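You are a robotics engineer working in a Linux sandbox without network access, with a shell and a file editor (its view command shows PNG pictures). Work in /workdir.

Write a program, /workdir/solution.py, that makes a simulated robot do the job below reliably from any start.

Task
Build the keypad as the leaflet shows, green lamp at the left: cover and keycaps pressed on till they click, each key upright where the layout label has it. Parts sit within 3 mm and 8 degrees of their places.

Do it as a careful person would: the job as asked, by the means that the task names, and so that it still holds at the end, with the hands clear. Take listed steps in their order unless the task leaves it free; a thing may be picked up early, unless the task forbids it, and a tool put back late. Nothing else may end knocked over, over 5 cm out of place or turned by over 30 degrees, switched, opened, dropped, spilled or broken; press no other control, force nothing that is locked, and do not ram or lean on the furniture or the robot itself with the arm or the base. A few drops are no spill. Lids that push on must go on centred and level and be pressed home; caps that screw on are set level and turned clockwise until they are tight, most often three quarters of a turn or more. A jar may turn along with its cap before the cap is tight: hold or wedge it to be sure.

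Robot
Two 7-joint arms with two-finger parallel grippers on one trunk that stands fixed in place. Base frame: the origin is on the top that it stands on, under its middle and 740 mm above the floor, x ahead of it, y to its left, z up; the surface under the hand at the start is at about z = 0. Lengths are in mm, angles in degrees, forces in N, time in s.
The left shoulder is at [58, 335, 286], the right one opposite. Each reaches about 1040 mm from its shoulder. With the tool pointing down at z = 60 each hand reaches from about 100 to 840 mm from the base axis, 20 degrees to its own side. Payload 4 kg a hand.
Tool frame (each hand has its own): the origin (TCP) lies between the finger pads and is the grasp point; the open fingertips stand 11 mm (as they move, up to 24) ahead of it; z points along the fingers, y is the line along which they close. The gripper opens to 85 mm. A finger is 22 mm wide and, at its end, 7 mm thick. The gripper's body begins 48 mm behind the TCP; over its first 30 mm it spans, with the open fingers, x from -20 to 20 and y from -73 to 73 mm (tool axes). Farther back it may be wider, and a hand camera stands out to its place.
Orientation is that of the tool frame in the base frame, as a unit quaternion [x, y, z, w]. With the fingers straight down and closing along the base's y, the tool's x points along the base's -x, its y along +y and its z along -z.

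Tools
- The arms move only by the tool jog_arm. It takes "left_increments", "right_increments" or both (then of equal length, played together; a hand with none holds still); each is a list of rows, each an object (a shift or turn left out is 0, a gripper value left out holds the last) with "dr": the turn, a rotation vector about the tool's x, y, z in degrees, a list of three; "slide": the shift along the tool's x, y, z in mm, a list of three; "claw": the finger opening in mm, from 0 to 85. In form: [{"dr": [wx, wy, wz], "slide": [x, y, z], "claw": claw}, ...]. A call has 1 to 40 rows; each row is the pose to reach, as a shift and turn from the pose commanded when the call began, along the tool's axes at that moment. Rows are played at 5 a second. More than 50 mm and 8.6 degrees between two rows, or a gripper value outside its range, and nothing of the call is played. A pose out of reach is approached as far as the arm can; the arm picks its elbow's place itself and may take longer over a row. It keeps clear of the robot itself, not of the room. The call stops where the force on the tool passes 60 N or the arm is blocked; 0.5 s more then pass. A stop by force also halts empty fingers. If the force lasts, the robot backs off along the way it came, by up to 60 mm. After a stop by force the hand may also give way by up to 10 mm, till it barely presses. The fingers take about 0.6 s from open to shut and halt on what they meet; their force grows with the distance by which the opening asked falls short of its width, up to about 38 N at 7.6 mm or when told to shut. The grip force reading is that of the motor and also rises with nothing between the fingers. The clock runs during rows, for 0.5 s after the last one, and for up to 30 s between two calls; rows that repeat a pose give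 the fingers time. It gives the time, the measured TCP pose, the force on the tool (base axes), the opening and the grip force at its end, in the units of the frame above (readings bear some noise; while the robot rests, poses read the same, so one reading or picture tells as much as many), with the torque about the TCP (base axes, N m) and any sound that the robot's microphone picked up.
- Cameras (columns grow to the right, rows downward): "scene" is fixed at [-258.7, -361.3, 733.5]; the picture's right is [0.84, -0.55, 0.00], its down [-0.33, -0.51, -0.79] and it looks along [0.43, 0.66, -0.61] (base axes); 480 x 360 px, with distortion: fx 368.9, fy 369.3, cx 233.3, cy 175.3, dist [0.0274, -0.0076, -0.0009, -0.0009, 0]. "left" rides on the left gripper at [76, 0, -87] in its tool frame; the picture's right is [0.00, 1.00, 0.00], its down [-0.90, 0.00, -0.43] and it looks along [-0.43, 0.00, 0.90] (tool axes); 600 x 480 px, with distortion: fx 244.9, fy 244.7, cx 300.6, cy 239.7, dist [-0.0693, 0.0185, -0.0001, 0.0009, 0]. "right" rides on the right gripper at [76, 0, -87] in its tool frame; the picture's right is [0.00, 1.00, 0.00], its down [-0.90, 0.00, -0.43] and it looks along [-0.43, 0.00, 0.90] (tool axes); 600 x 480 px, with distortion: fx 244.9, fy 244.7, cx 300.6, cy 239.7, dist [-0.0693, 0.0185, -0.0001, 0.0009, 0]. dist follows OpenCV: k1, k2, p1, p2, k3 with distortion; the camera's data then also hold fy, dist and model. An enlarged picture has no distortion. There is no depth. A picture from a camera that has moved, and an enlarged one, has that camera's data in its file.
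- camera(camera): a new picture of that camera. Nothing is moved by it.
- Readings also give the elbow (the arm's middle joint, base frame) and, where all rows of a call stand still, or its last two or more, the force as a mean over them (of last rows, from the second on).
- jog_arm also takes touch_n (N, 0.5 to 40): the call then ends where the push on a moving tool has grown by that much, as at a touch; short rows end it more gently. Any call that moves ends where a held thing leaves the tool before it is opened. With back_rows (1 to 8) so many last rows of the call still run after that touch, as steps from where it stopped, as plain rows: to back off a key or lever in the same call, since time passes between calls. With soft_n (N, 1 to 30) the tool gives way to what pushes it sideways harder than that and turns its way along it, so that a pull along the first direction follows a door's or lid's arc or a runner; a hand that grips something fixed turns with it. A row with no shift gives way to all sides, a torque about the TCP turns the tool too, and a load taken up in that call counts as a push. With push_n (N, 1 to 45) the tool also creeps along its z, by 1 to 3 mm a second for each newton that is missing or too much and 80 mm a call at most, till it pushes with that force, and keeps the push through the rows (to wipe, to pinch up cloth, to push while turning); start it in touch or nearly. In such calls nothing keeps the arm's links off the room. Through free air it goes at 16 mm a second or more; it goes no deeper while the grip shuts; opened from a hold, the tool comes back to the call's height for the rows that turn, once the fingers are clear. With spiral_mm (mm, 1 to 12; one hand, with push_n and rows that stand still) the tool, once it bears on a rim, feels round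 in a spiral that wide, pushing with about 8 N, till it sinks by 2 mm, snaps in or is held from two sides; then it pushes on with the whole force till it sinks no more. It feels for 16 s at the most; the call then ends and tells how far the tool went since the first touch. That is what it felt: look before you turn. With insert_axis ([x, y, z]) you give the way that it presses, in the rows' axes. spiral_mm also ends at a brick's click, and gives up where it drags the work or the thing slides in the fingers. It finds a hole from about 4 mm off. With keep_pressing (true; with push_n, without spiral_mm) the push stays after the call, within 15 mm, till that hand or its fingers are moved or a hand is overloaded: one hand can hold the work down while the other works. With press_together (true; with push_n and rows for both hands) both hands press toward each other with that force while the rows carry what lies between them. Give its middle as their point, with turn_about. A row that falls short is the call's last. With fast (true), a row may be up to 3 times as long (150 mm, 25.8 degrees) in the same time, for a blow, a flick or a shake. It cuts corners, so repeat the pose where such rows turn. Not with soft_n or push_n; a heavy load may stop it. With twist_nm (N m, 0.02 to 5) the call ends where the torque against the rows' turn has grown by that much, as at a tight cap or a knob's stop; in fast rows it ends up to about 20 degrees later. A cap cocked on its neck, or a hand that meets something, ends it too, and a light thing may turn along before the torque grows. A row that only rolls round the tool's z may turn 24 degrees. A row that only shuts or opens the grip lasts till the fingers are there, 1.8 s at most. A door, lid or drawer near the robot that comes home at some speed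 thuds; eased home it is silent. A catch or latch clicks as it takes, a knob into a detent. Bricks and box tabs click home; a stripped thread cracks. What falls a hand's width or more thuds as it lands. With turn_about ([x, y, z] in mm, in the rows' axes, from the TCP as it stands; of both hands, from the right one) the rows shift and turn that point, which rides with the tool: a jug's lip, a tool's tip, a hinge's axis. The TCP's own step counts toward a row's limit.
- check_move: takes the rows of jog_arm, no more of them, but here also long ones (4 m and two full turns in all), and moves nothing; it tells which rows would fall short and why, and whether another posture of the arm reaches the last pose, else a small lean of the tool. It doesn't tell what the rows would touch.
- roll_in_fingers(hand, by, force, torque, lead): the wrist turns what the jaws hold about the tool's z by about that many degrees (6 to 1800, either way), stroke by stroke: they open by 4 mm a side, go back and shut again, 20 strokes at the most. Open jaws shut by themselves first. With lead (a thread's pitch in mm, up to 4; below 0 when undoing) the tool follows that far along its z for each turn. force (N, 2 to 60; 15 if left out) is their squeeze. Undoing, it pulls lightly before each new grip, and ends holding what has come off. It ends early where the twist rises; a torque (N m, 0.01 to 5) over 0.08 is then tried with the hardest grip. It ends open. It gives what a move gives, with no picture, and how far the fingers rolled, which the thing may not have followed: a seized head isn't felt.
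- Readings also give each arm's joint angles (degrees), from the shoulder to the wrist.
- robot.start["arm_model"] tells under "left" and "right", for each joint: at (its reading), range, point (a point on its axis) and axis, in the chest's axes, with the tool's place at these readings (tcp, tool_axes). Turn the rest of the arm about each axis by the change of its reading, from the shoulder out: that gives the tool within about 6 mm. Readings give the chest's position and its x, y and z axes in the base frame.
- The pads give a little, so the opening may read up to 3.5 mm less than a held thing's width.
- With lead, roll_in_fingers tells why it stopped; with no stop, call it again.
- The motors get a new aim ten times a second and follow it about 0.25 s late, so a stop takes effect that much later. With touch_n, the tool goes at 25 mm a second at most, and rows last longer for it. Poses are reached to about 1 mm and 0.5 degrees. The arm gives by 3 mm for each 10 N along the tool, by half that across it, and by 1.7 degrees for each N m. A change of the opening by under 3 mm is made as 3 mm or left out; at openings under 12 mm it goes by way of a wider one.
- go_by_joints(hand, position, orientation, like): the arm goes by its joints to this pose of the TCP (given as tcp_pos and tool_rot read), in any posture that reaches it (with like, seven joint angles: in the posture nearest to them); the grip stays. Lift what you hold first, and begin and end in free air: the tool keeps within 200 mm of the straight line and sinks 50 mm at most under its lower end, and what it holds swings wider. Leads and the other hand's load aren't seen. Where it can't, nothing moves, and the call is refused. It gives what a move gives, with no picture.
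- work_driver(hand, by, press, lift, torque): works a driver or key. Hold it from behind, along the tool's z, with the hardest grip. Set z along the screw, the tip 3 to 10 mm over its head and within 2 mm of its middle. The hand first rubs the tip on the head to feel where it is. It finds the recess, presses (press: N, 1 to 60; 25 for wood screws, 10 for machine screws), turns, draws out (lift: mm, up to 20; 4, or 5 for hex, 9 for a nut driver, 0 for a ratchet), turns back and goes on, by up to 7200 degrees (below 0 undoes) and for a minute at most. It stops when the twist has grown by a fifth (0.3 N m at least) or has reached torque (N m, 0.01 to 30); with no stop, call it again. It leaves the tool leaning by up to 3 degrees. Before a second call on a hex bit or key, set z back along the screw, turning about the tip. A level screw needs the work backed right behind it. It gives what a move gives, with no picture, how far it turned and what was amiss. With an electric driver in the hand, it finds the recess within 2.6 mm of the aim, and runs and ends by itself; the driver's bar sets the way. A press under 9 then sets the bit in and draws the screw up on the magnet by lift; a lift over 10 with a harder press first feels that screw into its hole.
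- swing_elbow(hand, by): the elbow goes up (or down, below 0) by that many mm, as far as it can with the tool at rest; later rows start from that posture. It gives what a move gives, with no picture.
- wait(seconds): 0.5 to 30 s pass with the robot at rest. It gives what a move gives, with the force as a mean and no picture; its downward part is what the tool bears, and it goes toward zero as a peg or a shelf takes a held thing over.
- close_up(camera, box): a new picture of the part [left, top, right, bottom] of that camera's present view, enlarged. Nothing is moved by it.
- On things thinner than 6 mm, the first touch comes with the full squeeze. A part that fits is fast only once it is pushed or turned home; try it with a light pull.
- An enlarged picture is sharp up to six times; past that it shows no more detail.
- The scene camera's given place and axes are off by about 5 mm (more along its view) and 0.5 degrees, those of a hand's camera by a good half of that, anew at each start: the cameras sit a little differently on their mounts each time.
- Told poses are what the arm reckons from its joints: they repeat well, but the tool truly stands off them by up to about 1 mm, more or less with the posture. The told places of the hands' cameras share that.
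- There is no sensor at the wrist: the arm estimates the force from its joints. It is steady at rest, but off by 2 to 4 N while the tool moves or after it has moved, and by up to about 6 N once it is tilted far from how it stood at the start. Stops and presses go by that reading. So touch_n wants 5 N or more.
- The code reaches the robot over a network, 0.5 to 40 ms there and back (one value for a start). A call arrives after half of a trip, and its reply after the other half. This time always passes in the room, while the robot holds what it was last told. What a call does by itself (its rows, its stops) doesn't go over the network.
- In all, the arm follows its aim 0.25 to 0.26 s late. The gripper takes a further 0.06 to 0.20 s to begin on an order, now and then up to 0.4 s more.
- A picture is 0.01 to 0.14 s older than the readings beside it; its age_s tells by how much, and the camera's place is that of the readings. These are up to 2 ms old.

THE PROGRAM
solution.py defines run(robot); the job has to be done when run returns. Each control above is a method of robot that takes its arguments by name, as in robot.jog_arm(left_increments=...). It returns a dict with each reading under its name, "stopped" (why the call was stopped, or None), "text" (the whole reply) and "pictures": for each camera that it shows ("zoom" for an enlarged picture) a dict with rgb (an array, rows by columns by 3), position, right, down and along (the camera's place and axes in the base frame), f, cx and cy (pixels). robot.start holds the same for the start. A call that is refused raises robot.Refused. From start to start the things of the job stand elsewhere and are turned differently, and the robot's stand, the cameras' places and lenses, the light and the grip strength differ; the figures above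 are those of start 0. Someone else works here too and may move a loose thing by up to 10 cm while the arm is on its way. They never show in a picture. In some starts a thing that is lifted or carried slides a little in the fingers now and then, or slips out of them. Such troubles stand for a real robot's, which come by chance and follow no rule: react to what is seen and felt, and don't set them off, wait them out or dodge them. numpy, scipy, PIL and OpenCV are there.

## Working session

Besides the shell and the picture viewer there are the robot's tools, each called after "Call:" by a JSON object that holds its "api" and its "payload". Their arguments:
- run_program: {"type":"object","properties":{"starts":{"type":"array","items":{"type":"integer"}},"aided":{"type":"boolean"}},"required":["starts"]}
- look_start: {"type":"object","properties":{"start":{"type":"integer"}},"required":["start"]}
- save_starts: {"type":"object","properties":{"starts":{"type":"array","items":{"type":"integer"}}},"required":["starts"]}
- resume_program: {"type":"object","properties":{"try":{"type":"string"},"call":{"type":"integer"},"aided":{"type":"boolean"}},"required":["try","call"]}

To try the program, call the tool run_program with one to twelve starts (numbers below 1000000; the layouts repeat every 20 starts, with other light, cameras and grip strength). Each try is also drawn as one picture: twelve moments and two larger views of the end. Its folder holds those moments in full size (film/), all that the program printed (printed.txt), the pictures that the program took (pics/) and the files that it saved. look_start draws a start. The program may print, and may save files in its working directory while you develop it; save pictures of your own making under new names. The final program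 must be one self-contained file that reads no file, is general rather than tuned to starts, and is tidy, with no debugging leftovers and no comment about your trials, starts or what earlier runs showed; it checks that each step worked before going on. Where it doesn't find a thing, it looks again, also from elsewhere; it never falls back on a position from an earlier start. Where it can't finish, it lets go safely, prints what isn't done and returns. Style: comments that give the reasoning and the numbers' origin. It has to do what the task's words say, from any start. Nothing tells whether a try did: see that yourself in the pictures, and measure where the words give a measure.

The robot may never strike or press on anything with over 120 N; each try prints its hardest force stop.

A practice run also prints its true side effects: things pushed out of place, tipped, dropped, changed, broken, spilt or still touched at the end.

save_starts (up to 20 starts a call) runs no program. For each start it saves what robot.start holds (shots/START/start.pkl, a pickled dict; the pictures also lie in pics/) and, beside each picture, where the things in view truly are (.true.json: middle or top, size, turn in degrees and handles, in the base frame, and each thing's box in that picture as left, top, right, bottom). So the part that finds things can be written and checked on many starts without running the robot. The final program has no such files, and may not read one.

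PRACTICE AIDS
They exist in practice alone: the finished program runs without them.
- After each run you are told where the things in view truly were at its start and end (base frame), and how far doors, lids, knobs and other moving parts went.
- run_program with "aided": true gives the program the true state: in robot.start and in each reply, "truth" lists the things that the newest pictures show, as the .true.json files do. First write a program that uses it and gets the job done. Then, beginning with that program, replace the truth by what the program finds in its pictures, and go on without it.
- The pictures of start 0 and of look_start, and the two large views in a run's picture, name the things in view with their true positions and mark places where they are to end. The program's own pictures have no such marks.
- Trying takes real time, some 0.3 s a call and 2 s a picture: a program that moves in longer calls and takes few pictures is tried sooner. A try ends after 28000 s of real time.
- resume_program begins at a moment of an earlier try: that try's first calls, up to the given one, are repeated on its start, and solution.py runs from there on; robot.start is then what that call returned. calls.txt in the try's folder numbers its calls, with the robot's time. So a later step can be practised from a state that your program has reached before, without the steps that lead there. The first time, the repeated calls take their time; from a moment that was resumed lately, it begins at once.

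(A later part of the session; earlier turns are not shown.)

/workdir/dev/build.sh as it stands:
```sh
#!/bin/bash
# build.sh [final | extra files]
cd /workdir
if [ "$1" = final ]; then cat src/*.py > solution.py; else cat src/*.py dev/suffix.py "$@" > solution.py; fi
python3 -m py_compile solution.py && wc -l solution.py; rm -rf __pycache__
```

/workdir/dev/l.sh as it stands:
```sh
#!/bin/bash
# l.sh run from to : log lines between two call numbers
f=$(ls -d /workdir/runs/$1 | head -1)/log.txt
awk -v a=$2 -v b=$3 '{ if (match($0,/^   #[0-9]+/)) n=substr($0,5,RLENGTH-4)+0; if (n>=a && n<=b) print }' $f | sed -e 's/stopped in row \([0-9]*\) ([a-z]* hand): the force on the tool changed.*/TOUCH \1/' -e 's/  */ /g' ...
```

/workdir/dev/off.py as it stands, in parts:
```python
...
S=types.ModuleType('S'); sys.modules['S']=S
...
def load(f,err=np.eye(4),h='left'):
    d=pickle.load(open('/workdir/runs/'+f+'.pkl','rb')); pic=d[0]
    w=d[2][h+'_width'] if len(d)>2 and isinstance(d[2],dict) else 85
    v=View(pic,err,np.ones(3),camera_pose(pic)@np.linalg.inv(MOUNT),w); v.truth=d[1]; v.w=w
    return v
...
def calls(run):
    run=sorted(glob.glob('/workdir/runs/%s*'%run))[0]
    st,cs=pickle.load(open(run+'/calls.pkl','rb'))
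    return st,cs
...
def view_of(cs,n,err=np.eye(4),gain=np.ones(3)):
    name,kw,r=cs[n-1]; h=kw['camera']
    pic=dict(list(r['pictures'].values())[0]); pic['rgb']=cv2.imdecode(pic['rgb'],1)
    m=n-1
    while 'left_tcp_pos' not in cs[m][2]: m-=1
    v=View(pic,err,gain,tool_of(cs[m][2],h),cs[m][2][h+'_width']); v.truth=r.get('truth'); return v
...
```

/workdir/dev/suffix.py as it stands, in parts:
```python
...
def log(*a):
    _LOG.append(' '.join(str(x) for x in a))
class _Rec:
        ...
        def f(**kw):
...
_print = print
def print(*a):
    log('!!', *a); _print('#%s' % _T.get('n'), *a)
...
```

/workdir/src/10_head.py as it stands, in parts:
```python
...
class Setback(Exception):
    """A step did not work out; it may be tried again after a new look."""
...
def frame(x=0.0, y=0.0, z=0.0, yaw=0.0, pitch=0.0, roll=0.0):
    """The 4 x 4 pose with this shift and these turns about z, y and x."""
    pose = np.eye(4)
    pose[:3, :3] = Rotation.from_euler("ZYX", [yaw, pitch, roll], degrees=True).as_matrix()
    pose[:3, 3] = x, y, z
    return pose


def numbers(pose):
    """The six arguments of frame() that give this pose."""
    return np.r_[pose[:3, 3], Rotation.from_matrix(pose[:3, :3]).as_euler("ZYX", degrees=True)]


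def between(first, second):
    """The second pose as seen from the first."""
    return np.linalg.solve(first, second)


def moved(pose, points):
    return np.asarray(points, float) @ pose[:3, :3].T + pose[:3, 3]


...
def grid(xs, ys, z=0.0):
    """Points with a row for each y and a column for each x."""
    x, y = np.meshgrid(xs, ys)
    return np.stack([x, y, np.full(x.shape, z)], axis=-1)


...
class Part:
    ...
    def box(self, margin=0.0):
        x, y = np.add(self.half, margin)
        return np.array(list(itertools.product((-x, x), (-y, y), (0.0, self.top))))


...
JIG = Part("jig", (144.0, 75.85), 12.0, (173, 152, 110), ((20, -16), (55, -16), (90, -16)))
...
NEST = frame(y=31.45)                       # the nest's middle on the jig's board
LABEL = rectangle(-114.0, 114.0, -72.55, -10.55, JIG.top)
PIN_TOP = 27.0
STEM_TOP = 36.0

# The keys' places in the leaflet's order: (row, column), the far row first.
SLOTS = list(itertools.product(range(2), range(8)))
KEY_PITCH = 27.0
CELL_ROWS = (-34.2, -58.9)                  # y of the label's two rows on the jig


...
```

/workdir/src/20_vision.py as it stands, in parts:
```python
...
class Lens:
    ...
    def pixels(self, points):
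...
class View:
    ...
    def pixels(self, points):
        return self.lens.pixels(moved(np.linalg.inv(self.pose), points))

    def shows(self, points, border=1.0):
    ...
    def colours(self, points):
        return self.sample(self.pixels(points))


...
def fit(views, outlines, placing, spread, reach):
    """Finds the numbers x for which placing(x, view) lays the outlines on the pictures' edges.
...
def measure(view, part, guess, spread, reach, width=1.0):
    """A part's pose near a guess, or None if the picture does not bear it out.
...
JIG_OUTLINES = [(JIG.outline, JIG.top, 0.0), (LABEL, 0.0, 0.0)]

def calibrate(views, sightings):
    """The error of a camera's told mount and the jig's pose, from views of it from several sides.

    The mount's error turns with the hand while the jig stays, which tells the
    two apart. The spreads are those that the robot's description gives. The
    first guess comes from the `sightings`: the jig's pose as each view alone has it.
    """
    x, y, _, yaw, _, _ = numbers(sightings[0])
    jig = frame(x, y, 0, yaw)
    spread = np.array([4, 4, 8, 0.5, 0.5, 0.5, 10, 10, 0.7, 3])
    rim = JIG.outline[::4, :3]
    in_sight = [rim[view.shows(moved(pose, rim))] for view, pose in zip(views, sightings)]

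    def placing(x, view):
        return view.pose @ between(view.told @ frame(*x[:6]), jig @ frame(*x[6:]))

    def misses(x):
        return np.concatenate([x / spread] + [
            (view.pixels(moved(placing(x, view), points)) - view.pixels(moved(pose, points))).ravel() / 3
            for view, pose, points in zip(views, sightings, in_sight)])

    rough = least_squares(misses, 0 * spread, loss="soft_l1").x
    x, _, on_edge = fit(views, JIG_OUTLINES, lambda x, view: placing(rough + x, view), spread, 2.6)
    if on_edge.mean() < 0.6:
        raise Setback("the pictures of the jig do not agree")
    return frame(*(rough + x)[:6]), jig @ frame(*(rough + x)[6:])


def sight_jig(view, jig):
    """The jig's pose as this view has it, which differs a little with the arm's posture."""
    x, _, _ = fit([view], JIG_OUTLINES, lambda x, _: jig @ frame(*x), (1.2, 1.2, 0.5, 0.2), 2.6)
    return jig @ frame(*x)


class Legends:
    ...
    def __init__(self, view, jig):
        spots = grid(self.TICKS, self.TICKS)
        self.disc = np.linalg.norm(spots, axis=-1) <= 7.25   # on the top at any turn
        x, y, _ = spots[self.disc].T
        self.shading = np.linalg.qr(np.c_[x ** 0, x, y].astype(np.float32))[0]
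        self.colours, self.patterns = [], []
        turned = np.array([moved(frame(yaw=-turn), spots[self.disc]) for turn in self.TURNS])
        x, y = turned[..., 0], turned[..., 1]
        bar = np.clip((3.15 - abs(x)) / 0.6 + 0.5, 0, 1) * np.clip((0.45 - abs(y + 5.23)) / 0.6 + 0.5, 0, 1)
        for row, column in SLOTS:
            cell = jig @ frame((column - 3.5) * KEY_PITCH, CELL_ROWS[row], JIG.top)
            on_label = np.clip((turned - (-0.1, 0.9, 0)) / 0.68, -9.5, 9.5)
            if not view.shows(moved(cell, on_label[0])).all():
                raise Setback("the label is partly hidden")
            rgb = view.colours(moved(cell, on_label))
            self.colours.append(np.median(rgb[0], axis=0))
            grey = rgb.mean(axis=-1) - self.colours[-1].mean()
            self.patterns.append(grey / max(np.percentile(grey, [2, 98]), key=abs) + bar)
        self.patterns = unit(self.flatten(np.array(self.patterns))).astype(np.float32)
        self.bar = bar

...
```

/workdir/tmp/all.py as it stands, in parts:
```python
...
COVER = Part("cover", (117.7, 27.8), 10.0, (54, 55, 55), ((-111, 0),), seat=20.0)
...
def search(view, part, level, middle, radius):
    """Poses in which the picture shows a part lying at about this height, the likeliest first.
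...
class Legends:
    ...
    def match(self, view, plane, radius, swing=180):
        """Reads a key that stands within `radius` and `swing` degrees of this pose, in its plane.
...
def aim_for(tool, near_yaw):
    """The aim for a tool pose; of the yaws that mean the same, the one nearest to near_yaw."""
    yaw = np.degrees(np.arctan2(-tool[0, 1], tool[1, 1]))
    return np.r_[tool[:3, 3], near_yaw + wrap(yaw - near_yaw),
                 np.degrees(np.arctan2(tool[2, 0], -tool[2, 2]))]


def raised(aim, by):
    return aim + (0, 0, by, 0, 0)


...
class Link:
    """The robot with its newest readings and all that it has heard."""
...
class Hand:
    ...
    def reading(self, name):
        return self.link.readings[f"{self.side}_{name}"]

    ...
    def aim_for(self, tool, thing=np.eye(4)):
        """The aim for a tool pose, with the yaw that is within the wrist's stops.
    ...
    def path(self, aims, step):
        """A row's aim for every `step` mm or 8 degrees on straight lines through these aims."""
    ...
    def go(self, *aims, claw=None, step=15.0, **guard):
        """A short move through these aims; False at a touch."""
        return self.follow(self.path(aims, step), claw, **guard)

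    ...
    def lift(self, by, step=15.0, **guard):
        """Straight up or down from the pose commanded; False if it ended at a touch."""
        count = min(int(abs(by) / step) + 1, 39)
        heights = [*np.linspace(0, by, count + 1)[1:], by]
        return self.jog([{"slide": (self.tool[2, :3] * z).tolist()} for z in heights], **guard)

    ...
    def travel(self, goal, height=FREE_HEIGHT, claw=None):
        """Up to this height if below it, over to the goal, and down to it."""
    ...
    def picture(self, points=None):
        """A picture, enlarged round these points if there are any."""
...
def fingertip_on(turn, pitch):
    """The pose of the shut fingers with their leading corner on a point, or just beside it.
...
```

View /workdir/tmp/v.png

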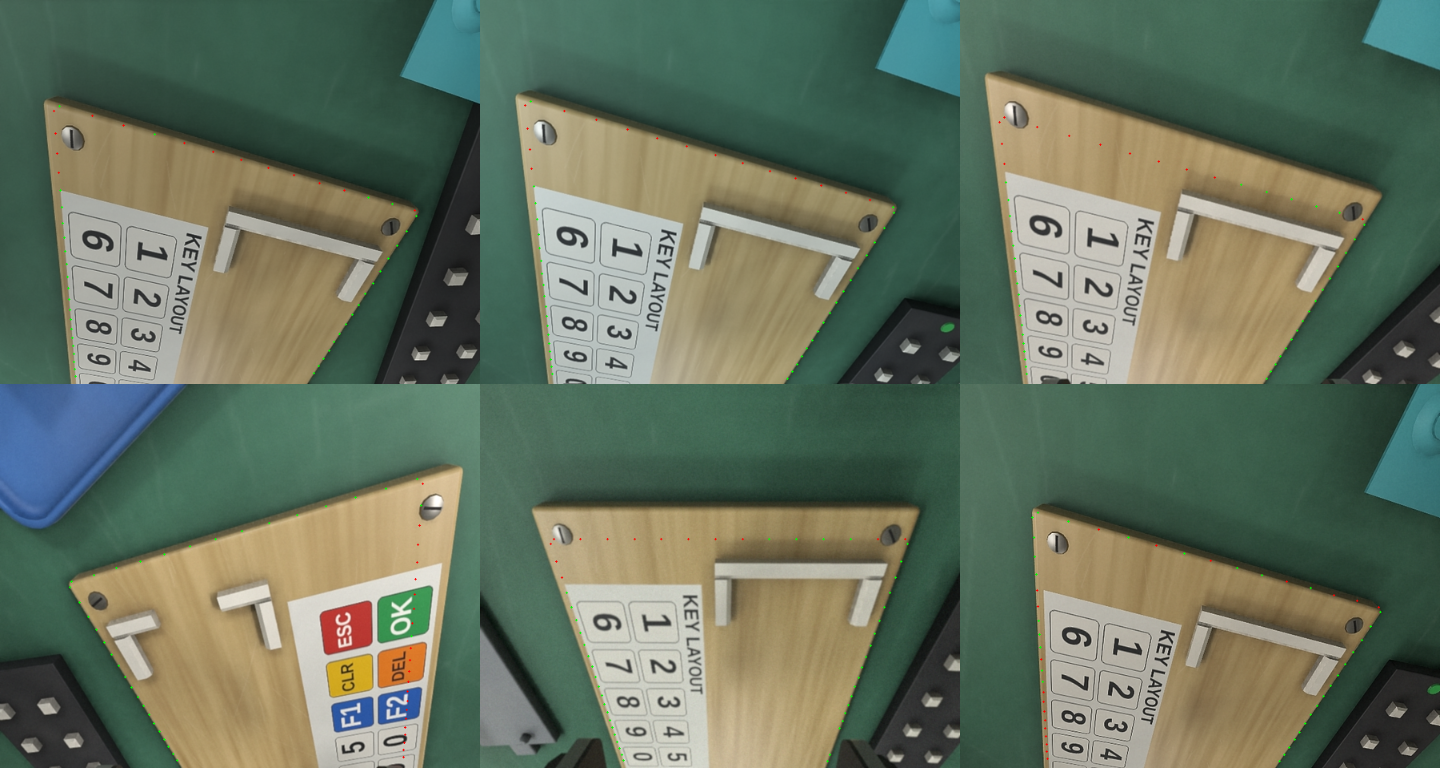

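```bash
cd /workdir; python3 - <<'E'
p='src/20_vision.py'; s=open(p).read()
old=s[s.index("def calibrate(views, sightings):"):s.index("def sight_jig")]
new='''def cell_shift(view, jig, other_view, other_jig, cell):
    """How far from a cell of the label one view shows the print that the other has there, or None."""
    step, reach = 0.5, 24       # 12 mm to each side: just short of the next cell's half
    ticks = np.arange(-2 * reach, 2 * reach + 1) * step
    wide = cell + grid(ticks, ticks)
    narrow = wide[reach:-reach, reach:-reach]
    scores = cv2.matchTemplate(view.colours(moved(jig, wide)),
                               other_view.colours(moved(other_jig, narrow)), cv2.TM_CCOEFF_NORMED)
    shift = narrow[np.unravel_index(scores.argmax(), scores.shape)] - cell
    return shift if scores.max() > 0.7 and view.shows(moved(jig, narrow + shift)).all() else None


def calibrate(views, sighting):
    """The error of a camera's told mount and the jig's pose, from views of it from several sides.

    The mount's error turns with the hand while the jig stays, which tells the
    two apart. The first view shows the whole jig at the pose `sighting`. The
    label's print, which has no look-alikes, ties the other views to that one
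    closely enough for the edges to be told apart.
    """
    x, y, _, yaw, _, _ = numbers(sighting)
    jig = frame(x, y, 0, yaw)
    # The mount's spreads are from the robot's description; the jig stands on the table.
    spread = np.array([4, 4, 8, 0.5, 0.5, 0.5, 10, 10, 0.15, 3])
    ties = [(views[0], corner, views[0].pixels(moved(sighting, corner))) for corner in JIG.box()[1::2]]

    def placing(x, view):
        return view.pose @ between(view.told @ frame(*x[:6]), jig @ frame(*x[6:]))

    def misses(x):
        poses = {view: placing(x, view) for view in views}
        return np.concatenate([x / spread] + [view.pixels(moved(poses[view], point)) - pixel
                                              for view, point, pixel in ties])

    rough = least_squares(misses, 0 * spread).x
    for view in views[1:]:
        for cell in CELLS:
            shift = cell_shift(view, placing(rough, view), views[0], sighting, cell)
            if shift is not None:
                ties.append((view, cell, view.pixels(moved(placing(rough, view), cell + shift))))
        rough = least_squares(misses, rough, loss="soft_l1").x
    x, _, on_edge = fit(views, JIG_OUTLINES, lambda x, view: placing(rough + x, view), spread, 1.6)
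    if len({view for view, _, _ in ties}) < 3 or on_edge.mean() < 0.6:
        raise Setback("the pictures of the jig do not agree")
    return frame(*(rough + x)[:6]), jig @ frame(*(rough + x)[6:])


'''
s=s.replace(old,new)
s=s.replace("""        for row, column in SLOTS:
            cell = jig @ frame((column - 3.5) * KEY_PITCH, CELL_ROWS[row], JIG.top)
""","""        for middle in CELLS:
            cell = jig @ frame(*middle)
""")
open(p,'w').write(s)
p='src/10_head.py'; s=open(p).read()
s=s.replace("""CELL_ROWS = (-34.2, -58.9)                  # y of the label's two rows on the jig
""","""# The middles of their cells in the label, on the jig.
CELLS = np.array([((column - 3.5) * KEY_PITCH, (-34.2, -58.9)[row], JIG.top) for row, column in SLOTS])
""").replace("PIN_TOP = 27.0\nSTEM_TOP = 36.0\n","")
open(p,'w').write(s)
E
cat > tmp/e1.py <<'E'
import sys,re; sys.path.insert(0,'/workdir/dev')
from off import *
import S
def nums(s): return np.array([float(x) for x in s.split()])
_fit=S.fit
def ft(views,*a):
    r=_fit(views,*a)
    if len(views)>1: print('   fine ',r[0],'on edge %.2f'%r[2].mean(),cnt); cnt.clear()
    return r
S.fit=ft
_cs=S.cell_shift; cnt={}
def cs_(v,*a):
    r=_cs(v,*a); cnt[id(v)%1000]=cnt.get(id(v)%1000,0)+(r is not None); return r
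S.cell_shift=cs_
for d in sorted(sum((glob.glob('/workdir/runs/%s*'%a) for a in sys.argv[1:]),[])):
    L=open(d+'/log.txt').read().split('\n'); cs=pickle.load(open(d+'/calls.pkl','rb'))[1]
    for i,l in enumerate(L):
        if l.startswith('  calibrate'):
            ns=[int(x.split()[0][1:]) for x in L[:i] if 'close_up' in x][-5:]
            j=frame(*nums(re.findall(r'\[([^\]]*)\]',l)[1]))@np.linalg.inv(NEST)
            views=[view_of(cs,n) for n in ns]
            g=measure(views[0],JIG,j,(10,10,6,3,1,1),10)
            t=time.time()
            e,j=S.calibrate(views,g); print(d[-11:],cs[ns[0]-1][1]['camera'][0],numbers(e),numbers(j@NEST)[:4],'%.1fs'%(time.time()-t))
            o=[]
            for v in views:
                v.pose=v.told@e; o.append(numbers(between(j,sight_jig(v,j)))[:3].round(1))
            print('      ',*o)
E
python3 tmp/e1.py 038_start1[3578] 038_start31 038_start2[57]
```

```text
   fine  [ 0.28  0.22 -0.13 -0.07 -0.03  0.04 -0.09  0.1  -0.03  0.05] on edge 0.92 {368: 16, 8: 16, 416: 4, 896: 4}
038_start13 l [-1.05  0.54  1.89 -0.03  0.29  0.33] [324.86  87.95  -0.04 -89.9 ] 0.6s
       [-0.  -0.  -0.1] [0.  0.  0.1] [-0.1 -0.   0.2] [ 0.1 -0.  -0.2] [ 0.1 -0.  -0.2]
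   fine  [ 1.83 -1.45 -0.29 -0.15 -0.33 -0.22 -0.13 -0.43 -0.02 -0.01] on edge 0.82 {120: 16, 944: 16, 536: 5, 792: 10}
038_start13 r [ 2.13  0.81 -4.36 -0.16 -0.46  0.08] [325.39  87.38  -0.14 -90.03] 0.7s
       [ 0.5 -0.1  0.2] [-0.2  0.   0.2] [-0.3 -0.   0.2] [ 1.1  0.1 -0.3] [ 1.3  0.1 -0.3]
   fine  [-0.26 -0.05  0.22  0.01  0.03 -0.05 -0.06 -0.29  0.   -0.02] on edge 0.84 {856: 16, 672: 16, 736: 8, 584: 8}
038_start15 l [ 0.67 -0.03  1.94  0.1   0.02 -0.01] [325.08 287.45   0.   -89.98] 0.6s
       [-0.1  0.2 -0. ] [-0.  -0.1  0.1] [ 0.1 -0.1  0.1] [ 0.  -0.  -0.2] [-0.  -0.  -0.1]
   fine  [ 0.18 -0.7   0.26  0.02 -0.06 -0.21 -0.02 -0.44  0.   -0.03] on edge 0.81 {64: 16, 288: 16, 992: 8, 872: 8}
038_start17 l [ 1.85 -0.05  2.96 -0.11 -0.09 -0.24] [325.54 387.04   0.   -90.04] 0.7s
       [-0.1 -0.1  0.1] [0.1 0.  0.1] [0.  0.1 0.1] [-0.  -0.1 -0.2] [ 0.1 -0.  -0.2]
   fine  [-0.12 -0.21 -0.04 -0.02  0.04 -0.1  -0.02 -0.33  0.    0.05] on edge 0.89 {552: 16, 104: 16, 392: 6, 136: 8}
038_start18 l [ 1.26 -1.93 -5.54 -0.19  0.04  0.14] [325.33 387.25   0.   -89.96] 0.7s
       [-0.   0.2  0.1] [ 0.2 -0.1  0.1] [-0.2 -0.1  0. ] [-0.  -0.  -0.1] [0.1 0.  0. ]
   fine  [-0.73  0.21  0.09  0.07  0.13  0.09  0.25 -0.05 -0.04 -0.02] on edge 0.89 {448: 16, 240: 16, 776: 8, 640: 4}
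038_start25 l [ 0.45  1.41  5.23 -0.48 -0.16  0.39] [324.87 -13.11  -0.11 -90.  ] 0.7s
       [ 0. -0.  0.] [-0.   0.1  0. ] [ 0.2 -0.   0.1] [-0.3 -0.2 -0.3] [-0.4 -0.2 -0.3]
   fine  [ 0.26  0.14  0.12  0.11 -0.09  0.09 -0.09 -0.05 -0.03 -0.15] on edge 0.84 {592: 16, 336: 16, 408: 6, 896: 6}
038_start25 r [ 0.71  2.84 -6.78 -0.18 -0.36  0.28] [325.12 -13.17  -0.07 -90.17] 0.6s
       [ 0. -0.  0.] [-0.1  0.   0.1] [ 0.1 -0.   0. ] [ 0.   0.  -0.2] [-0.3  0.3 -0.5]
   fine  [-0.61 -0.67 -0.21 -0.04  0.11 -0.12 -0.18 -0.08 -0.07  0.08] on edge 0.92 {376: 16, 968: 16, 888: 8, 96: 5}
038_start27 l [-0.15  0.16  0.29  0.38  0.33  0.22] [274.43 -63.06  -0.12 -90.03] 0.7s
       [-0.1 -0.1  0.1] [0.2 0.  0.1] [ 0.2 -0.1  0.1] [-0.2  0.1 -0.3] [-0.2  0.1 -0. ]
   fine  [-0.01 -0.45 -0.08 -0.05  0.01 -0.07 -0.18 -0.09 -0.1   0.05] on edge 0.78 {408: 16, 896: 16, 776: 6, 720: 4}
038_start27 r [-1.17  1.25 -0.77  0.01  0.19  0.43] [275.8  -61.4   -0.78 -89.75] 0.7s
       [-0.  -0.1  0.2] [-0.1  0.  -0. ] [ 0.1 -0.3 -0.1] [ 0.1  0.3 -0.3] [ 0.2  0.2 -0. ]
   fine  [ 0.07  0.21  0.29 -0.03 -0.03 -0.03 -0.07 -0.52 -0.    0.03] on edge 0.82 {384: 16, 768: 16, 920: 8, 896: 8}
038_start31 l [ 0.11  0.23  6.62 -0.18 -0.24 -0.39] [324.74 337.07   0.   -89.96] 0.7s
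       [0.  0.2 0. ] [ 0.1 -0.   0. ] [-0.1 -0.1  0.1] [ 0.1 -0.1 -0.1] [-0.2 -0.1 -0.2]
```

```bash
cd /workdir; dev/l.sh '038_start28' 92 140 190 | grep -v -e close_up -e swing | sed 's/ j \[[^]]*\]//' | grep -e measure -e sight -e '==' -e '!!' -e TOUCH -e heard -e '#1[123]'; dev/l.sh '038_start17' 140 170 190 | sed 's/ j \[[^]]*\]//' | grep -e measure -e sight -e '==' -e '!!' -e TOUCH -e heard
```

```text
 measure dome sheet 8 [274.87 538.7 29.07 -89.89 0.1 -0.26] ('vs guess', array([-0.07, 0.11, 0.42, 0.12, 0.18, 0.19])) [([275.0, 538.0, 31.0], -90.0, 0, [28.0, 35.0])]
 sight_jig [ 0. -0.24 0.01 0.02]
 measure dome sheet 8 [276.27 538.54 20.4 -89.9 -0.03 0.07] ('vs guess', array([-0.67, 1.13, 0.09, 0.04, -0.03, 0.07])) [([276.0, 539.0, 24.0], -90.0, 0, [21.0, 26.0])]
 sight_jig [-0.19 0.13 -0.31 0.02]
== laying the cover
 measure cover 8 [385.66 538.5 1.18 93.83 -0.32 -0.35] ('vs guess', array([ 1.36, 0.89, 1.18, 0.83, -0.32, -0.35])) [([386.0, 538.0, 8.0], -86.0, 0, [0.0, 16.0])]
 measure cover 8 [386.32 537.81 -0.7 -86.21 0.14 0.13] ('vs guess', array([ 0.74, 0.61, -1.87, -0.03, -0.18, -0.22])) [([386.0, 538.0, 8.0], -86.0, 0, [0.0, 16.0])]
 sight_jig [-0.13 0.47 -0.04 0.02]
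 measure cover 5 [386.23 537.44 -0.91 -86.24 -0.37 0.05] ('vs guess', array([ 0.36, -0.12, -0.21, -0.03, -0.51, -0.07])) [([386.0, 538.0, 8.0], -86.0, 0, [0.0, 16.0])]
 #110 t=158.2 l 5 [383.4 582.8 35.7 -86.32 -20.37] F [-0.9, 0.3, -2.2] w 56.0 38.0 
 #111 t=160.2 l 7 [274.8 583. 64.7 -89.92 -20.19] F [-1.0, -0.4, -0.7] w 56.0 37.5 
 measure cover 6 [275.21 538.1 40.35 -89.59 0.14 0.18] ('vs guess', array([-0.45, 0.36, 0.57, 0.33, 0.33, 0.2 ])) [([275.0, 538.0, 49.0], -90.0, 1, [40.0, 58.0])]
 sight_jig [-0.09 0.06 -0.06 -0. ]
 #113 t=161.1 l 2 [276.1 584.1 54.1 -89.92 -20.19] F [-0.5, 0.3, -1.2] w 56.0 37.8 
 measure cover 6 [276.67 539.36 30.07 -89.56 0.16 0.63] ('vs guess', array([-0.15, 0.16, 0.31, 0.03, 0.03, 0.45])) [([276.0, 540.0, 39.0], -90.0, 1, [30.0, 47.0])]
 sight_jig [ 0.02 0.07 -0.03 -0.03]
 #115 t=162.1 l 2 [275.7 583.1 53.9 -90.41 -20.11] F [-0.5, -0.4, -1.9] w 56.0 37.5 
 #116 t=166.2 l 17 [275.7 582.9 44.6 -90.38 -20.52] F [-0.1, 0.4, -0.1] w 56.0 37.8 TOUCH 17
 #117 t=167.3 l 2 [275.7 582.8 44.5 -90.38 -20.52] F [-0.2, 0.3, -0.8] w 64.4 0.0 
 #118 t=168.8 l 5 [275.8 582.8 59.5 -90.38 -20.52] F [-0.7, -0.1, -1.0] w 64.4 0.2 
 #119 t=170.9 l 8 [306.3 560.6 93.4 -45.32 -5.4 ] F [-1.3, -0.7, -1.1] w 85.3 0.1 
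 #120 t=173.1 l 8 [337.3 537.6 95.1 -0.12 10.21] F [-1.5, 0.6, -0.8] w 85.3 0.2 
 measure cover 8 [274.97 538.31 20.33 -89.97 -0.35 0.06] ('vs guess', array([-0.07, -0.9 , 0.64, -0.01, -0.35, 0.06])) [([275.0, 538.0, 29.0], -90.0, 0, [21.0, 37.0])]
 sight_jig [-0.03 0.02 -0.18 0.02]
== pressing the cover on
 #124 t=177.4 l 8 [306.3 536.3 93. -45.03 -0.11] F [-0.5, -1.8, 0.2] w 0.0 30.1 
 #125 t=179.5 l 8 [274.6 534. 76.5 -89.79 -9.9 ] F [-1.6, -0.3, -0.9] w 0.0 30.4 
 #126 t=180.4 l 2 [274.5 533.9 68.3 -89.74 -10.22] F [-0.9, -1.2, -0.3] w 0.0 29.8 
 #127 t=181.5 l 3 [274.7 534.2 58.5 -90.35 -9.91] F [-2.3, -2.0, 0.0] w 0.0 30.0 
 #128 t=183.6 l 8 [275.2 535. 56. -90.34 -9.65] F [-3.2, -4.5, 15.9] w 0.0 27.9 
 #129 t=184.9 l 4 [275.4 534.5 55.2 -90.34 -9.49] F [-3.5, -4.6, 22.6] w 0.0 27.8 heard: snap
 #130 t=187.2 l 9 [275.6 535.1 68.6 -90.27 -9.74] F [-1.2, -1.4, -1.8] w 0.0 29.9 heard: pop
 #131 t=188.2 l 2 [274.7 533.6 68.1 -89.74 -10.06] F [-0.9, -0.4, -0.3] w 0.0 29.9 
 #132 t=189.3 l 3 [274.9 534. 59.2 -90.23 -10.06] F [-0.2, -1.9, -1.0] w 0.0 30.3 
 #133 t=191.8 l 10 [274.7 534.7 55.5 -90.22 -9.57] F [-2.3, -3.1, 22.3] w 0.0 27.9 heard: snap
 #134 t=194.1 l 9 [274.5 534.2 68.7 -90.23 -10.06] F [-0.6, -1.6, -0.8] w 0.0 30.5 heard: pop
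 #135 t=195.0 l 2 [274.4 534.1 68.6 -90.23 -10.06] F [-0.5, -1.5, -0.8] w 0.0 29.8 
 #136 t=196.1 l 3 [275.3 534.3 58.6 -89.79 -9.9 ] F [-0.8, 0.4, 0.2] w 0.0 30.3 
 #137 t=199.0 l 12 [276.2 534.9 55.1 -89.85 -9.24] F [-3.3, -3.1, 28.7] w 0.0 27.6 heard: snap
 #138 t=201.5 l 10 [275.8 535.1 68.8 -89.78 -9.82] F [0.0, -0.6, -0.7] w 0.0 30.2 heard: pop
!! pressing the cover on: the cover did not click and stay; trying again
 #139 t=202.6 l 3 [275.8 535. 89.9 -89.78 -9.82] F [-0.4, -0.2, -0.8] w 0.0 29.4 
 measure cover 8 [325.96 388.35 21.19 -90.55 0.84 0.17] ('vs guess', array([ 1.12, 2.12, 1.18, -0.21, 0.84, 0.17])) [([324.0, 388.0, 29.0], -90.0, 0, [21.0, 37.0])]
 sight_jig [-0.48 0.1 0.38 0.08]
 measure cover 5 [326.08 386.27 21.38 -90.41 0.72 0.12] ('vs guess', array([ 2.08, 0.14, 0.22, 0.14, -0.11, -0.05])) [([324.0, 388.0, 29.0], -90.0, 0, [21.0, 37.0])]
 measure cover 6 [327.31 388.51 38.91 -89.88 -0.9 -0.22] ('vs guess', array([ 0.04, 0.72, -0.87, 0.61, -0.87, -0.21])) [([326.0, 391.0, 48.0], -90.0, 1, [37.0, 58.0])]
 sight_jig [ 0.26 0.37 -0.32 -0. ]
 measure cover 6 [327.55 389.14 30.2 -90.35 -0.1 -0.46] ('vs guess', array([ 0.13, 0.45, 0.16, -0.07, -0.01, -0.17])) [([326.0, 391.0, 39.0], -90.0, 0, [30.0, 48.0])]
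 sight_jig [ 0.19 -0.34 -0.27 -0.03]
 #158 t=227.6 l 16 [ 325.2 343.1 46.8 -270.89 -20.78] F [-0.2, 0.3, 0.4] w 56.0 37.8 TOUCH 15
 measure cover 8 [326.59 391.62 21.64 -89.92 -0.25 0.64] ('vs guess', array([-3.01, -0.29, 2.18, 0.35, -0.25, 0.64])) [([325.0, 390.0, 30.0], -90.0, 0, [21.0, 38.0])]
 sight_jig [-0.5 0.26 0.45 0.02]
== pressing the cover on
```

```bash
cd /workdir; cat > tmp/d1.py <<'E'
import sys,re,glob,numpy as np
np.set_printoptions(suppress=True,precision=1,linewidth=200)
def nums(s): return np.array([float(x) for x in s.split()])
for d in sorted(sum((glob.glob('/workdir/runs/%s*'%a) for a in sys.argv[1:]),[])):
    L=open(d+'/log.txt').read().split('\n'); last={}; snd=[]; stage=''; after=None
    for i,l in enumerate(L):
        if l.startswith('=='): stage=l
        m=re.match(r'  measure (back|circ|dome|cove).* 8 \[([^\]]*)\].*\)\) (.*)',l)
        if m and L[i+1].startswith('  sight_jig'):
            p=nums(m[2]); sj=nums(re.findall(r'\[([^\]]*)\]',L[i+1])[0]); p[0]-=sj[1]; p[1]+=sj[0]; p[2]-=sj[2]
            if 'laying' in stage: last[m[1]]=p
            elif 'checking' in stage: after=p
        if 'pressing' in stage and 'heard' in l: snd.append(l.split('heard: ')[1][:9]+('%d'%float(re.search(r'F \[.*, (.*?)\] w',l)[1]) if 'snap' in l else ''))
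    if len(last)==4 and snd:
        P=last['back']; f=lambda p:np.r_[p[0]-P[0],p[1]-P[1],p[2],(p[3]-P[3]+90)%180-90,p[4:]]
        print(d[-11:],'circ',f(last['circ'])[:2],'dome',f(last['dome']),'cover',f(last['cove']),'rel',(f(last['cove'])-f(last['dome']))[[0,1,3]],'after',None if after is None else f(after)[:3],snd[:4])
E
python3 tmp/d1.py 027 028 037 038
```

```text
/027_start0 circ [-0.8 -0.4] dome [ 0.1  0.3 21.3  0.2 -0.3 -0.4] cover [-0.8  0.3 20.8  0.   0.   0.8] rel [-0.9 -0.1 -0.2] after None ['snap17']
/028_start1 circ [ 0.  -0.8] dome [ 0.5 -0.4 20.8 -0.   0.1 -0.3] cover [-0.2 -1.2 20.6 -0.4  0.6  0.1] rel [-0.7 -0.8 -0.3] after None ['snap15']
028_start10 circ [-0.6 -0.1] dome [ 0.5 -0.8 20.8 -0.   0.   1.9] cover [-0.5 -1.2 20.7 -0.4  0.7  0.2] rel [-1.1 -0.4 -0.4] after None ['snap23']
028_start11 circ [ 0.3 -0.3] dome [ 0.9  0.  20.4  0.1 -0.   1.8] cover [-0.2 -1.1 20.7 -0.   0.6  0.4] rel [-1.1 -1.2 -0.1] after None ['snap16', 'pop', 'snap24', 'pop']
028_start12 circ [-0.  -0.3] dome [ 0.9 -0.1 20.5  0.1 -0.   1.7] cover [-0.6 -1.5 20.6  0.2  0.1  0.9] rel [-1.5 -1.3  0.1] after None ['snap17']
/028_start2 circ [ 0.1 -0.3] dome [ 0.6 -1.3 21.2  0.   0.8  0.1] cover [-0.1 -1.4 20.7 -0.3  0.8  0.6] rel [-0.7 -0.1 -0.3] after None ['snap25']
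/028_start4 circ [-0.1  0. ] dome [ 0.7 -0.3 20.8  0.1  0.1  2.1] cover [-0.1 -0.2 20.4 -0.   0.1  1. ] rel [-0.8  0.1 -0.1] after None ['snap23']
/028_start5 circ [0.2 0.1] dome [ 0.8 -0.7 20.9  0.1  0.4 -0.1] cover [ 0.6  0.1 21.  -0.2 -0.2  0.1] rel [-0.2  0.8 -0.3] after None ['snap17']
/028_start6 circ [-0.2 -0.7] dome [ 0.5 -1.5 21.1  0.   0.3  0.5] cover [-0.2 -1.1 20.7 -0.5  0.7  0.4] rel [-0.7  0.4 -0.5] after None ['snap16']
/028_start7 circ [-0.  -0.1] dome [ 1.   0.  20.6  0.2  0.1  0. ] cover [ 0.5 -0.4 20.8  0.  -0.   0. ] rel [-0.5 -0.4 -0.2] after None ['snap17', 'pop', 'snap24']
/028_start8 circ [ 0.4 -0.3] dome [ 1.  -0.3 20.6 -0.  -0.  -0.1] cover [-0.4  0.1 20.4  0.1 -0.4 -0.1] rel [-1.5  0.4  0.1] after None ['snap14']
/028_start9 circ [-0.2 -0.1] dome [ 0.7 -0.2 20.6 -0.1 -0.1 -0.1] cover [-0.1 -0.8 20.4 -0.1  0.1 -0.1] rel [-0.8 -0.6  0. ] after None ['snap23']
037_start14 circ [-0.9  0.3] dome [ 0.2 -1.1 21.1 -0.3  0.5 -0.3] cover [-0.1 -0.2 21.1 -0.2 -0.2  0.9] rel [-0.3  0.9  0. ] after [-0.3 -0.6 19.5] ['snap25']
038_start13 circ [ 0.1 -0.6] dome [ 0.2  1.  20.5  0.2  0.1  0. ] cover [ 0.5  0.7 20.4 -0.2 -0.1  0.1] rel [ 0.3 -0.2 -0.4] after [ 0.2  0.6 19.2] ['snap16']
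038_start15 circ [-0.3 -0.1] dome [ 0.3 -0.1 20.7 -0.1  0.2  1.4] cover [-0.3 -1.  21.  -0.   0.7  0.1] rel [-0.6 -0.9  0.1] after [-0.3 -1.6 19.6] ['snap19', 'pop', 'snap25', 'pop']
038_start25 circ [-0.2 -0.9] dome [ 1.  -0.7 20.2  0.   0.  -0.1] cover [ 0.6 -0.3 20.  -0.1 -0.1  0.1] rel [-0.4  0.3 -0.1] after [ 0.8 -0.5 18.7] ['snap12', 'pop', 'snap18']
038_start27 circ [-0.1 -1.5] dome [ 0.9 -0.5 19.1  0.1 -0.1 -0.1] cover [ 0.8  0.2 19.1 -0.2 -0.2 -0.1] rel [-0.1  0.7 -0.2] after [ 0.8 -0.4 17.9] ['snap19']
038_start28 circ [ 0.2 -0.2] dome [ 1.2  0.5 20.7  0.  -0.   0.1] cover [-0.   0.4 20.5 -0.  -0.3  0.1] rel [-1.2 -0.1 -0.1] after None ['snap22', 'pop', 'snap22', 'pop']
038_start29 circ [ 0.1 -0.1] dome [ 0.8 -0.2 20.6  0.  -0.  -0. ] cover [-0.3  0.7 20.4  0.3 -0.7  0. ] rel [-1.1  0.9  0.3] after [ 0.3 -0.4 19.1] ['snap21']
038_start31 circ [-0.  -0.3] dome [ 0.6 -1.  21.   0.1  0.7  0.6] cover [ 0.3 -0.9 20.7 -0.2  0.3  0.5] rel [-0.4  0.1 -0.2] after [ 0.1  0.2 19.6] ['snap15']
```

```bash
cd /workdir; cat dev/p1.py | head -40; sed -n 120,126p runs/038_start28/calls.txt | cut -c1-150; dev/l.sh '038_start15' 135 175 190 | sed 's/ j \[[^]]*\]//' | grep -e '==' -e '!!' -e heard
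```

```text
def probe(robot):
    link = Link(robot); hand = Hand(link, 'left')
    def st(tag):
        _print(tag, hand.aim, hand.reading('force'), link.sounds); link.sounds.clear()
    hand.mount_error = frame(-0.99, 0.93, 1.24, 0.07, 0.15, 0.05); hand.gain = np.array([.92, .91, .91])
    jig = frame(325.89, 337.24, 0, -90.05) @ np.linalg.inv(NEST)
    look = np.array([282.3, 338.2, 104.3, -179.89, -2.86])
    def see():
        hand.travel(look, claw=85)
        v = hand.picture(moved(jig @ NEST @ frame(z=20), DOMES.box(22)))
        j = sight_jig(v, jig); p = confirm(v, DOMES, j @ NEST @ frame(z=20.8))
        _print(numbers(between(j @ NEST, p)))
        p = measure(v, DOMES, p, (2, 2, 3, 1, 2, 8), 4)
        _print(numbers(between(j @ NEST, p)))
        return j, p
    j, p = see()
    off = (j @ NEST)[:3, 3] - p[:3, 3]; off[2] = 0; off += 2.5 * unit(off)
    top = frame(*p[:3, 3], -90) @ frame(z=1.5)
    aim = hand.aim_for(top @ tool_on(270, 0, 0, 0, 0))
    hand.travel(raised(aim, 10), claw=0); st('hover')
    _print(hand.feel_down(14)); st('touch')
    rows = [{"slide": (hand.tool[:3, :3].T @ off * k).tolist()} for k in np.r_[0, 0, np.linspace(0, 1, 10)]]
    r = link.call('jog_arm', left_increments=rows, push_n=4); _print(r['stopped']); st('drag')
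    hand.lift(20, step=5)
    see()
120 173.1 s jog_arm
121 174.1 s swing_elbow
122 174.1 s close_up
123 175.3 s swing_elbow
124 177.4 s jog_arm
125 179.5 s jog_arm
126 180.4 s jog_arm
== laying the cover
```

```bash
cd /workdir; cat > dev/p1.py <<'E'

def probe(robot):
    link = Link(robot); hand = Hand(link, 'left')
    def st(tag):
        _print(tag, hand.aim[:3], hand.reading('force'), link.sounds); link.sounds.clear()
    hand.mount_error = frame(0.09, -0.14, -2.12, -0.19, 0.16, -0.03)
    jig = frame(275.06, 537.22, 0, -89.94) @ np.linalg.inv(NEST); hand.leaflet = 430
    N = jig @ NEST
    def side():
        hand.travel(np.array([228., 538, 60, -180, -34]), claw=85)
        hand.picture(moved(N, grid([-40, 40], [-30, 0], 20)).reshape(-1, 3))
        hand.travel(np.array([322., 538, 60, -360, -22]), claw=85)
        hand.picture(moved(N, grid([-40, 40], [0, 30], 20)).reshape(-1, 3))
    try: side()
    except Setback as e: _print(e)
    aim = hand.aim_for(N @ frame(z=31) @ fingertip_on(0, -10))
    hand.travel(raised(aim, 12), claw=0); hand.go(raised(aim, 2), step=6); st('over')
    for k in range(7):
        hand.lift(-2.5, step=1.5); st('down')
    for k in range(7):
        hand.lift(2.5, step=1.5); st('up')
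E
dev/build.sh dev/p1.py
```

```text
1513 solution.py
```

Call:
{"api": "resume_program", "payload": {"try": "038_start28", "call": 123}}

```text
start 28: the program ran to its end; ended at 223 s after 30 calls; force stops 0; side effects: none; picture: runs/039_start28/film.png
truly, at the start (base frame, mm): keypad back plate middle [11.0, 683.0, 7.0], turned 68.0 degrees; keypad circuit sheet middle [382.0, 830.0, 28.0], turned -91.0 degrees; rubber dome sheet middle [300.0, 834.0, 31.0], turned -89.0 degrees; keypad cover middle [386.0, 538.0, 8.0], turned -86.0 degrees; keycap middle [238.0, 144.0, 12.0], turned -99.0 degrees; keycap middle [191.0, 150.0, 12.0], turned -93.0 degrees; keycap middle [289.0, 138.0, 12.0], turned -96.0 degrees; keycap middle [204.0, 253.0, 12.0], turned -101.0 degrees; keycap middle [336.0, 130.0, 12.0], turned -96.0 degrees; keycap middle [302.0, 236.0, 12.0], turned -93.0 degrees; keycap middle [294.0, 186.0, 12.0], turned -95.0 degrees; keycap middle [197.0, 203.0, 12.0], turned -99.0 degrees; keycap middle [260.0, 295.0, 12.0], turned -94.0 degrees; keycap middle [358.0, 280.0, 12.0], turned -95.0 degrees; keycap middle [248.0, 194.0, 12.0], turned -102.0 degrees; keycap middle [212.0, 301.0, 12.0], turned -98.0 degrees
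truly, at the end (base frame, mm): keypad back plate middle [275.0, 532.0, 19.0], turned -90.0 degrees; keypad cover middle [275.0, 538.0, 28.0], turned -90.0 degrees; keycap middle [238.0, 144.0, 12.0], turned -99.0 degrees; keycap middle [191.0, 150.0, 12.0], turned -93.0 degrees; keycap middle [289.0, 138.0, 12.0], turned -96.0 degrees; keycap middle [204.0, 253.0, 12.0], turned -101.0 degrees; keycap middle [336.0, 130.0, 12.0], turned -96.0 degrees; keycap middle [302.0, 236.0, 12.0], turned -93.0 degrees; keycap middle [294.0, 186.0, 12.0], turned -95.0 degrees; keycap middle [197.0, 203.0, 12.0], turned -99.0 degrees; keycap middle [260.0, 295.0, 12.0], turned -94.0 degrees; keycap middle [358.0, 280.0, 12.0], turned -95.0 degrees; keycap middle [248.0, 194.0, 12.0], turned -102.0 degrees; keycap middle [212.0, 301.0, 12.0], turned -98.0 degrees; keycap middle [351.0, 230.0, 12.0], turned -105.0 degrees; keycap middle [252.0, 242.0, 12.0], turned -93.0 degrees
over [274.5 532.2  58.3] [-1.7, -1.1, 0.6] []
down [275.  532.5  56.4] [-0.9, -0.3, 2.5] []
down [275.2 532.7  56.1] [-1.6, -1.3, 9.2] []
down [275.4 532.8  55.9] [-1.6, -1.1, 14.8] []
down [275.4 532.9  55.7] [-1.1, -2.5, 20.2] []
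down [275.3 532.3  54.9] [-3.2, -3.8, 24.0] ['snap']
down [275.2 532.4  54.8] [-3.1, -6.0, 32.2] []
down [275.2 532.4  54.7] [-3.8, -6.8, 37.8] []
up [275.3 532.4  54.8] [-3.1, -6.0, 32.4] []
up [275.3 532.4  54.8] [-2.6, -5.4, 26.7] []
up [275.3 532.4  55. ] [-1.6, -4.1, 18.0] []
up [275.3 532.4  55.1] [-0.8, -3.5, 12.6] []
up [275.3 532.4  55.3] [-0.1, -2.6, 6.9] []
up [274.5 532.5  56.6] [-1.0, -0.4, -1.4] []
up [274.8 532.6  58.6] [-1.1, -0.4, -0.6] []
calls 30 real s 68
```

```bash
cd /workdir; cat > dev/p1.py <<'E'

def probe(robot):
    link = Link(robot); hand = Hand(link, 'left')
    def st(tag):
        _print(tag, hand.aim[:3], hand.reading('force'), link.sounds); link.sounds.clear()
    jig = frame(275.06, 537.22, 0, -89.94) @ np.linalg.inv(NEST); hand.leaflet = 430
    N = jig @ NEST
    aim = hand.aim_for(N @ frame(z=31) @ fingertip_on(0, -10)); aim[1] = 534
    hand.travel(raised(aim, 12), claw=0)
    for depth, up in ((10, 3), (10, 1.0), (15, 3), (15, 3), (15, 1)):
        hand.go(raised(aim, 2), step=6)
        hand.lift(-2 - depth, step=1.5); st('down')
        held = link.latched
        hand.lift(depth + 4, step=up)
        popped = 'pop' in link.sounds; st('up %s' % up)
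        if not popped: break
E
dev/build.sh dev/p1.py; python3 -c "
import cv2,glob,numpy as np
f=sorted(glob.glob('runs/039_start28/pics/*zoom*.png')); print(f)
cv2.imwrite('tmp/v.png',np.hstack([cv2.imread(x) for x in f]))"
```

```text
1508 solution.py
['runs/039_start28/pics/155_zoom.png', 'runs/039_start28/pics/160_zoom.png']
```

Call:
{"api": "resume_program", "payload": {"try": "038_start28", "call": 123}}

```text
start 28: the program ran to its end; ended at 185 s after 6 calls; force stops 0; side effects: none; picture: runs/040_start28/film.png
truly, at the start (base frame, mm): keypad back plate middle [11.0, 683.0, 7.0], turned 68.0 degrees; keypad circuit sheet middle [382.0, 830.0, 28.0], turned -91.0 degrees; rubber dome sheet middle [300.0, 834.0, 31.0], turned -89.0 degrees; keypad cover middle [386.0, 538.0, 8.0], turned -86.0 degrees; keycap middle [238.0, 144.0, 12.0], turned -99.0 degrees; keycap middle [191.0, 150.0, 12.0], turned -93.0 degrees; keycap middle [289.0, 138.0, 12.0], turned -96.0 degrees; keycap middle [204.0, 253.0, 12.0], turned -101.0 degrees; keycap middle [336.0, 130.0, 12.0], turned -96.0 degrees; keycap middle [302.0, 236.0, 12.0], turned -93.0 degrees; keycap middle [294.0, 186.0, 12.0], turned -95.0 degrees; keycap middle [197.0, 203.0, 12.0], turned -99.0 degrees; keycap middle [260.0, 295.0, 12.0], turned -94.0 degrees; keycap middle [358.0, 280.0, 12.0], turned -95.0 degrees; keycap middle [248.0, 194.0, 12.0], turned -102.0 degrees; keycap middle [212.0, 301.0, 12.0], turned -98.0 degrees
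truly, at the end (base frame, mm): keypad back plate middle [276.0, 532.0, 19.0], turned -90.0 degrees; keypad cover middle [276.0, 538.0, 28.0], turned -90.0 degrees; keycap middle [238.0, 144.0, 12.0], turned -99.0 degrees; keycap middle [191.0, 150.0, 12.0], turned -93.0 degrees; keycap middle [289.0, 138.0, 12.0], turned -96.0 degrees; keycap middle [204.0, 253.0, 12.0], turned -101.0 degrees; keycap middle [336.0, 130.0, 12.0], turned -96.0 degrees; keycap middle [302.0, 236.0, 12.0], turned -93.0 degrees; keycap middle [294.0, 186.0, 12.0], turned -95.0 degrees; keycap middle [197.0, 203.0, 12.0], turned -99.0 degrees; keycap middle [260.0, 295.0, 12.0], turned -94.0 degrees; keycap middle [358.0, 280.0, 12.0], turned -95.0 degrees; keycap middle [248.0, 194.0, 12.0], turned -102.0 degrees; keycap middle [212.0, 301.0, 12.0], turned -98.0 degrees; keycap middle [351.0, 230.0, 12.0], turned -105.0 degrees; keycap middle [252.0, 242.0, 12.0], turned -93.0 degrees
down [275.2 534.3  54.6] [-1.5, -3.5, 21.6] ['snap']
up 3 [275.2 534.3  60.2] [-1.2, -1.1, -1.8] []
calls 6 real s 14
```

View /workdir/tmp/v.png

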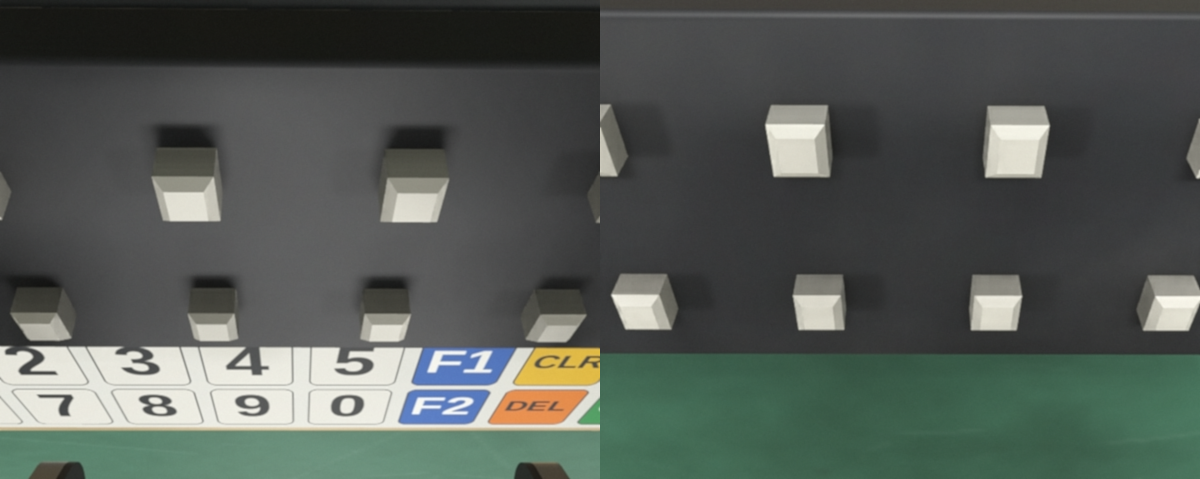

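```bash
cd /workdir; cat > dev/p1.py <<'E'

def probe(robot):
    link = Link(robot); hand = Hand(link, 'left')
    def st(tag):
        _print(tag, hand.aim[:3], hand.reading('force'), link.sounds); link.sounds.clear()
    hand.mount_error = frame(0.09, -0.14, -2.12, -0.19, 0.16, -0.03)
    jig = frame(275.06, 537.22, 0, -89.94) @ np.linalg.inv(NEST); hand.leaflet = 430
    N = jig @ NEST
    def see():
        hand.travel(np.array([337.3, 537.6, 95.1, -0.12, 10.21]), claw=85)
        v = hand.picture(moved(N @ frame(z=20), COVER.box(22)))
        j = sight_jig(v, jig); p = measure(v, COVER, j @ NEST @ frame(z=21), (3, 3, 3, 1, 2, 3), 3)
        _print('cover', numbers(between(j @ NEST, p)))
    see()
    aim = hand.aim_for(N @ frame(z=31) @ fingertip_on(0, -10)); aim[1] = 534
    hand.travel(raised(aim, 12), claw=0)
    for depth, up in ((16, 1.5), (16, 3), (18, 1)):
        hand.go(raised(aim, 2), step=6)
        hand.lift(-2 - depth, step=1.5); st('down')
        hand.lift(depth + 4, step=up)
        popped = 'pop' in link.sounds; st('up %s' % up)
        if not popped: break
    see()
E
dev/build.sh dev/p1.py
```

```text
1515 solution.py
```

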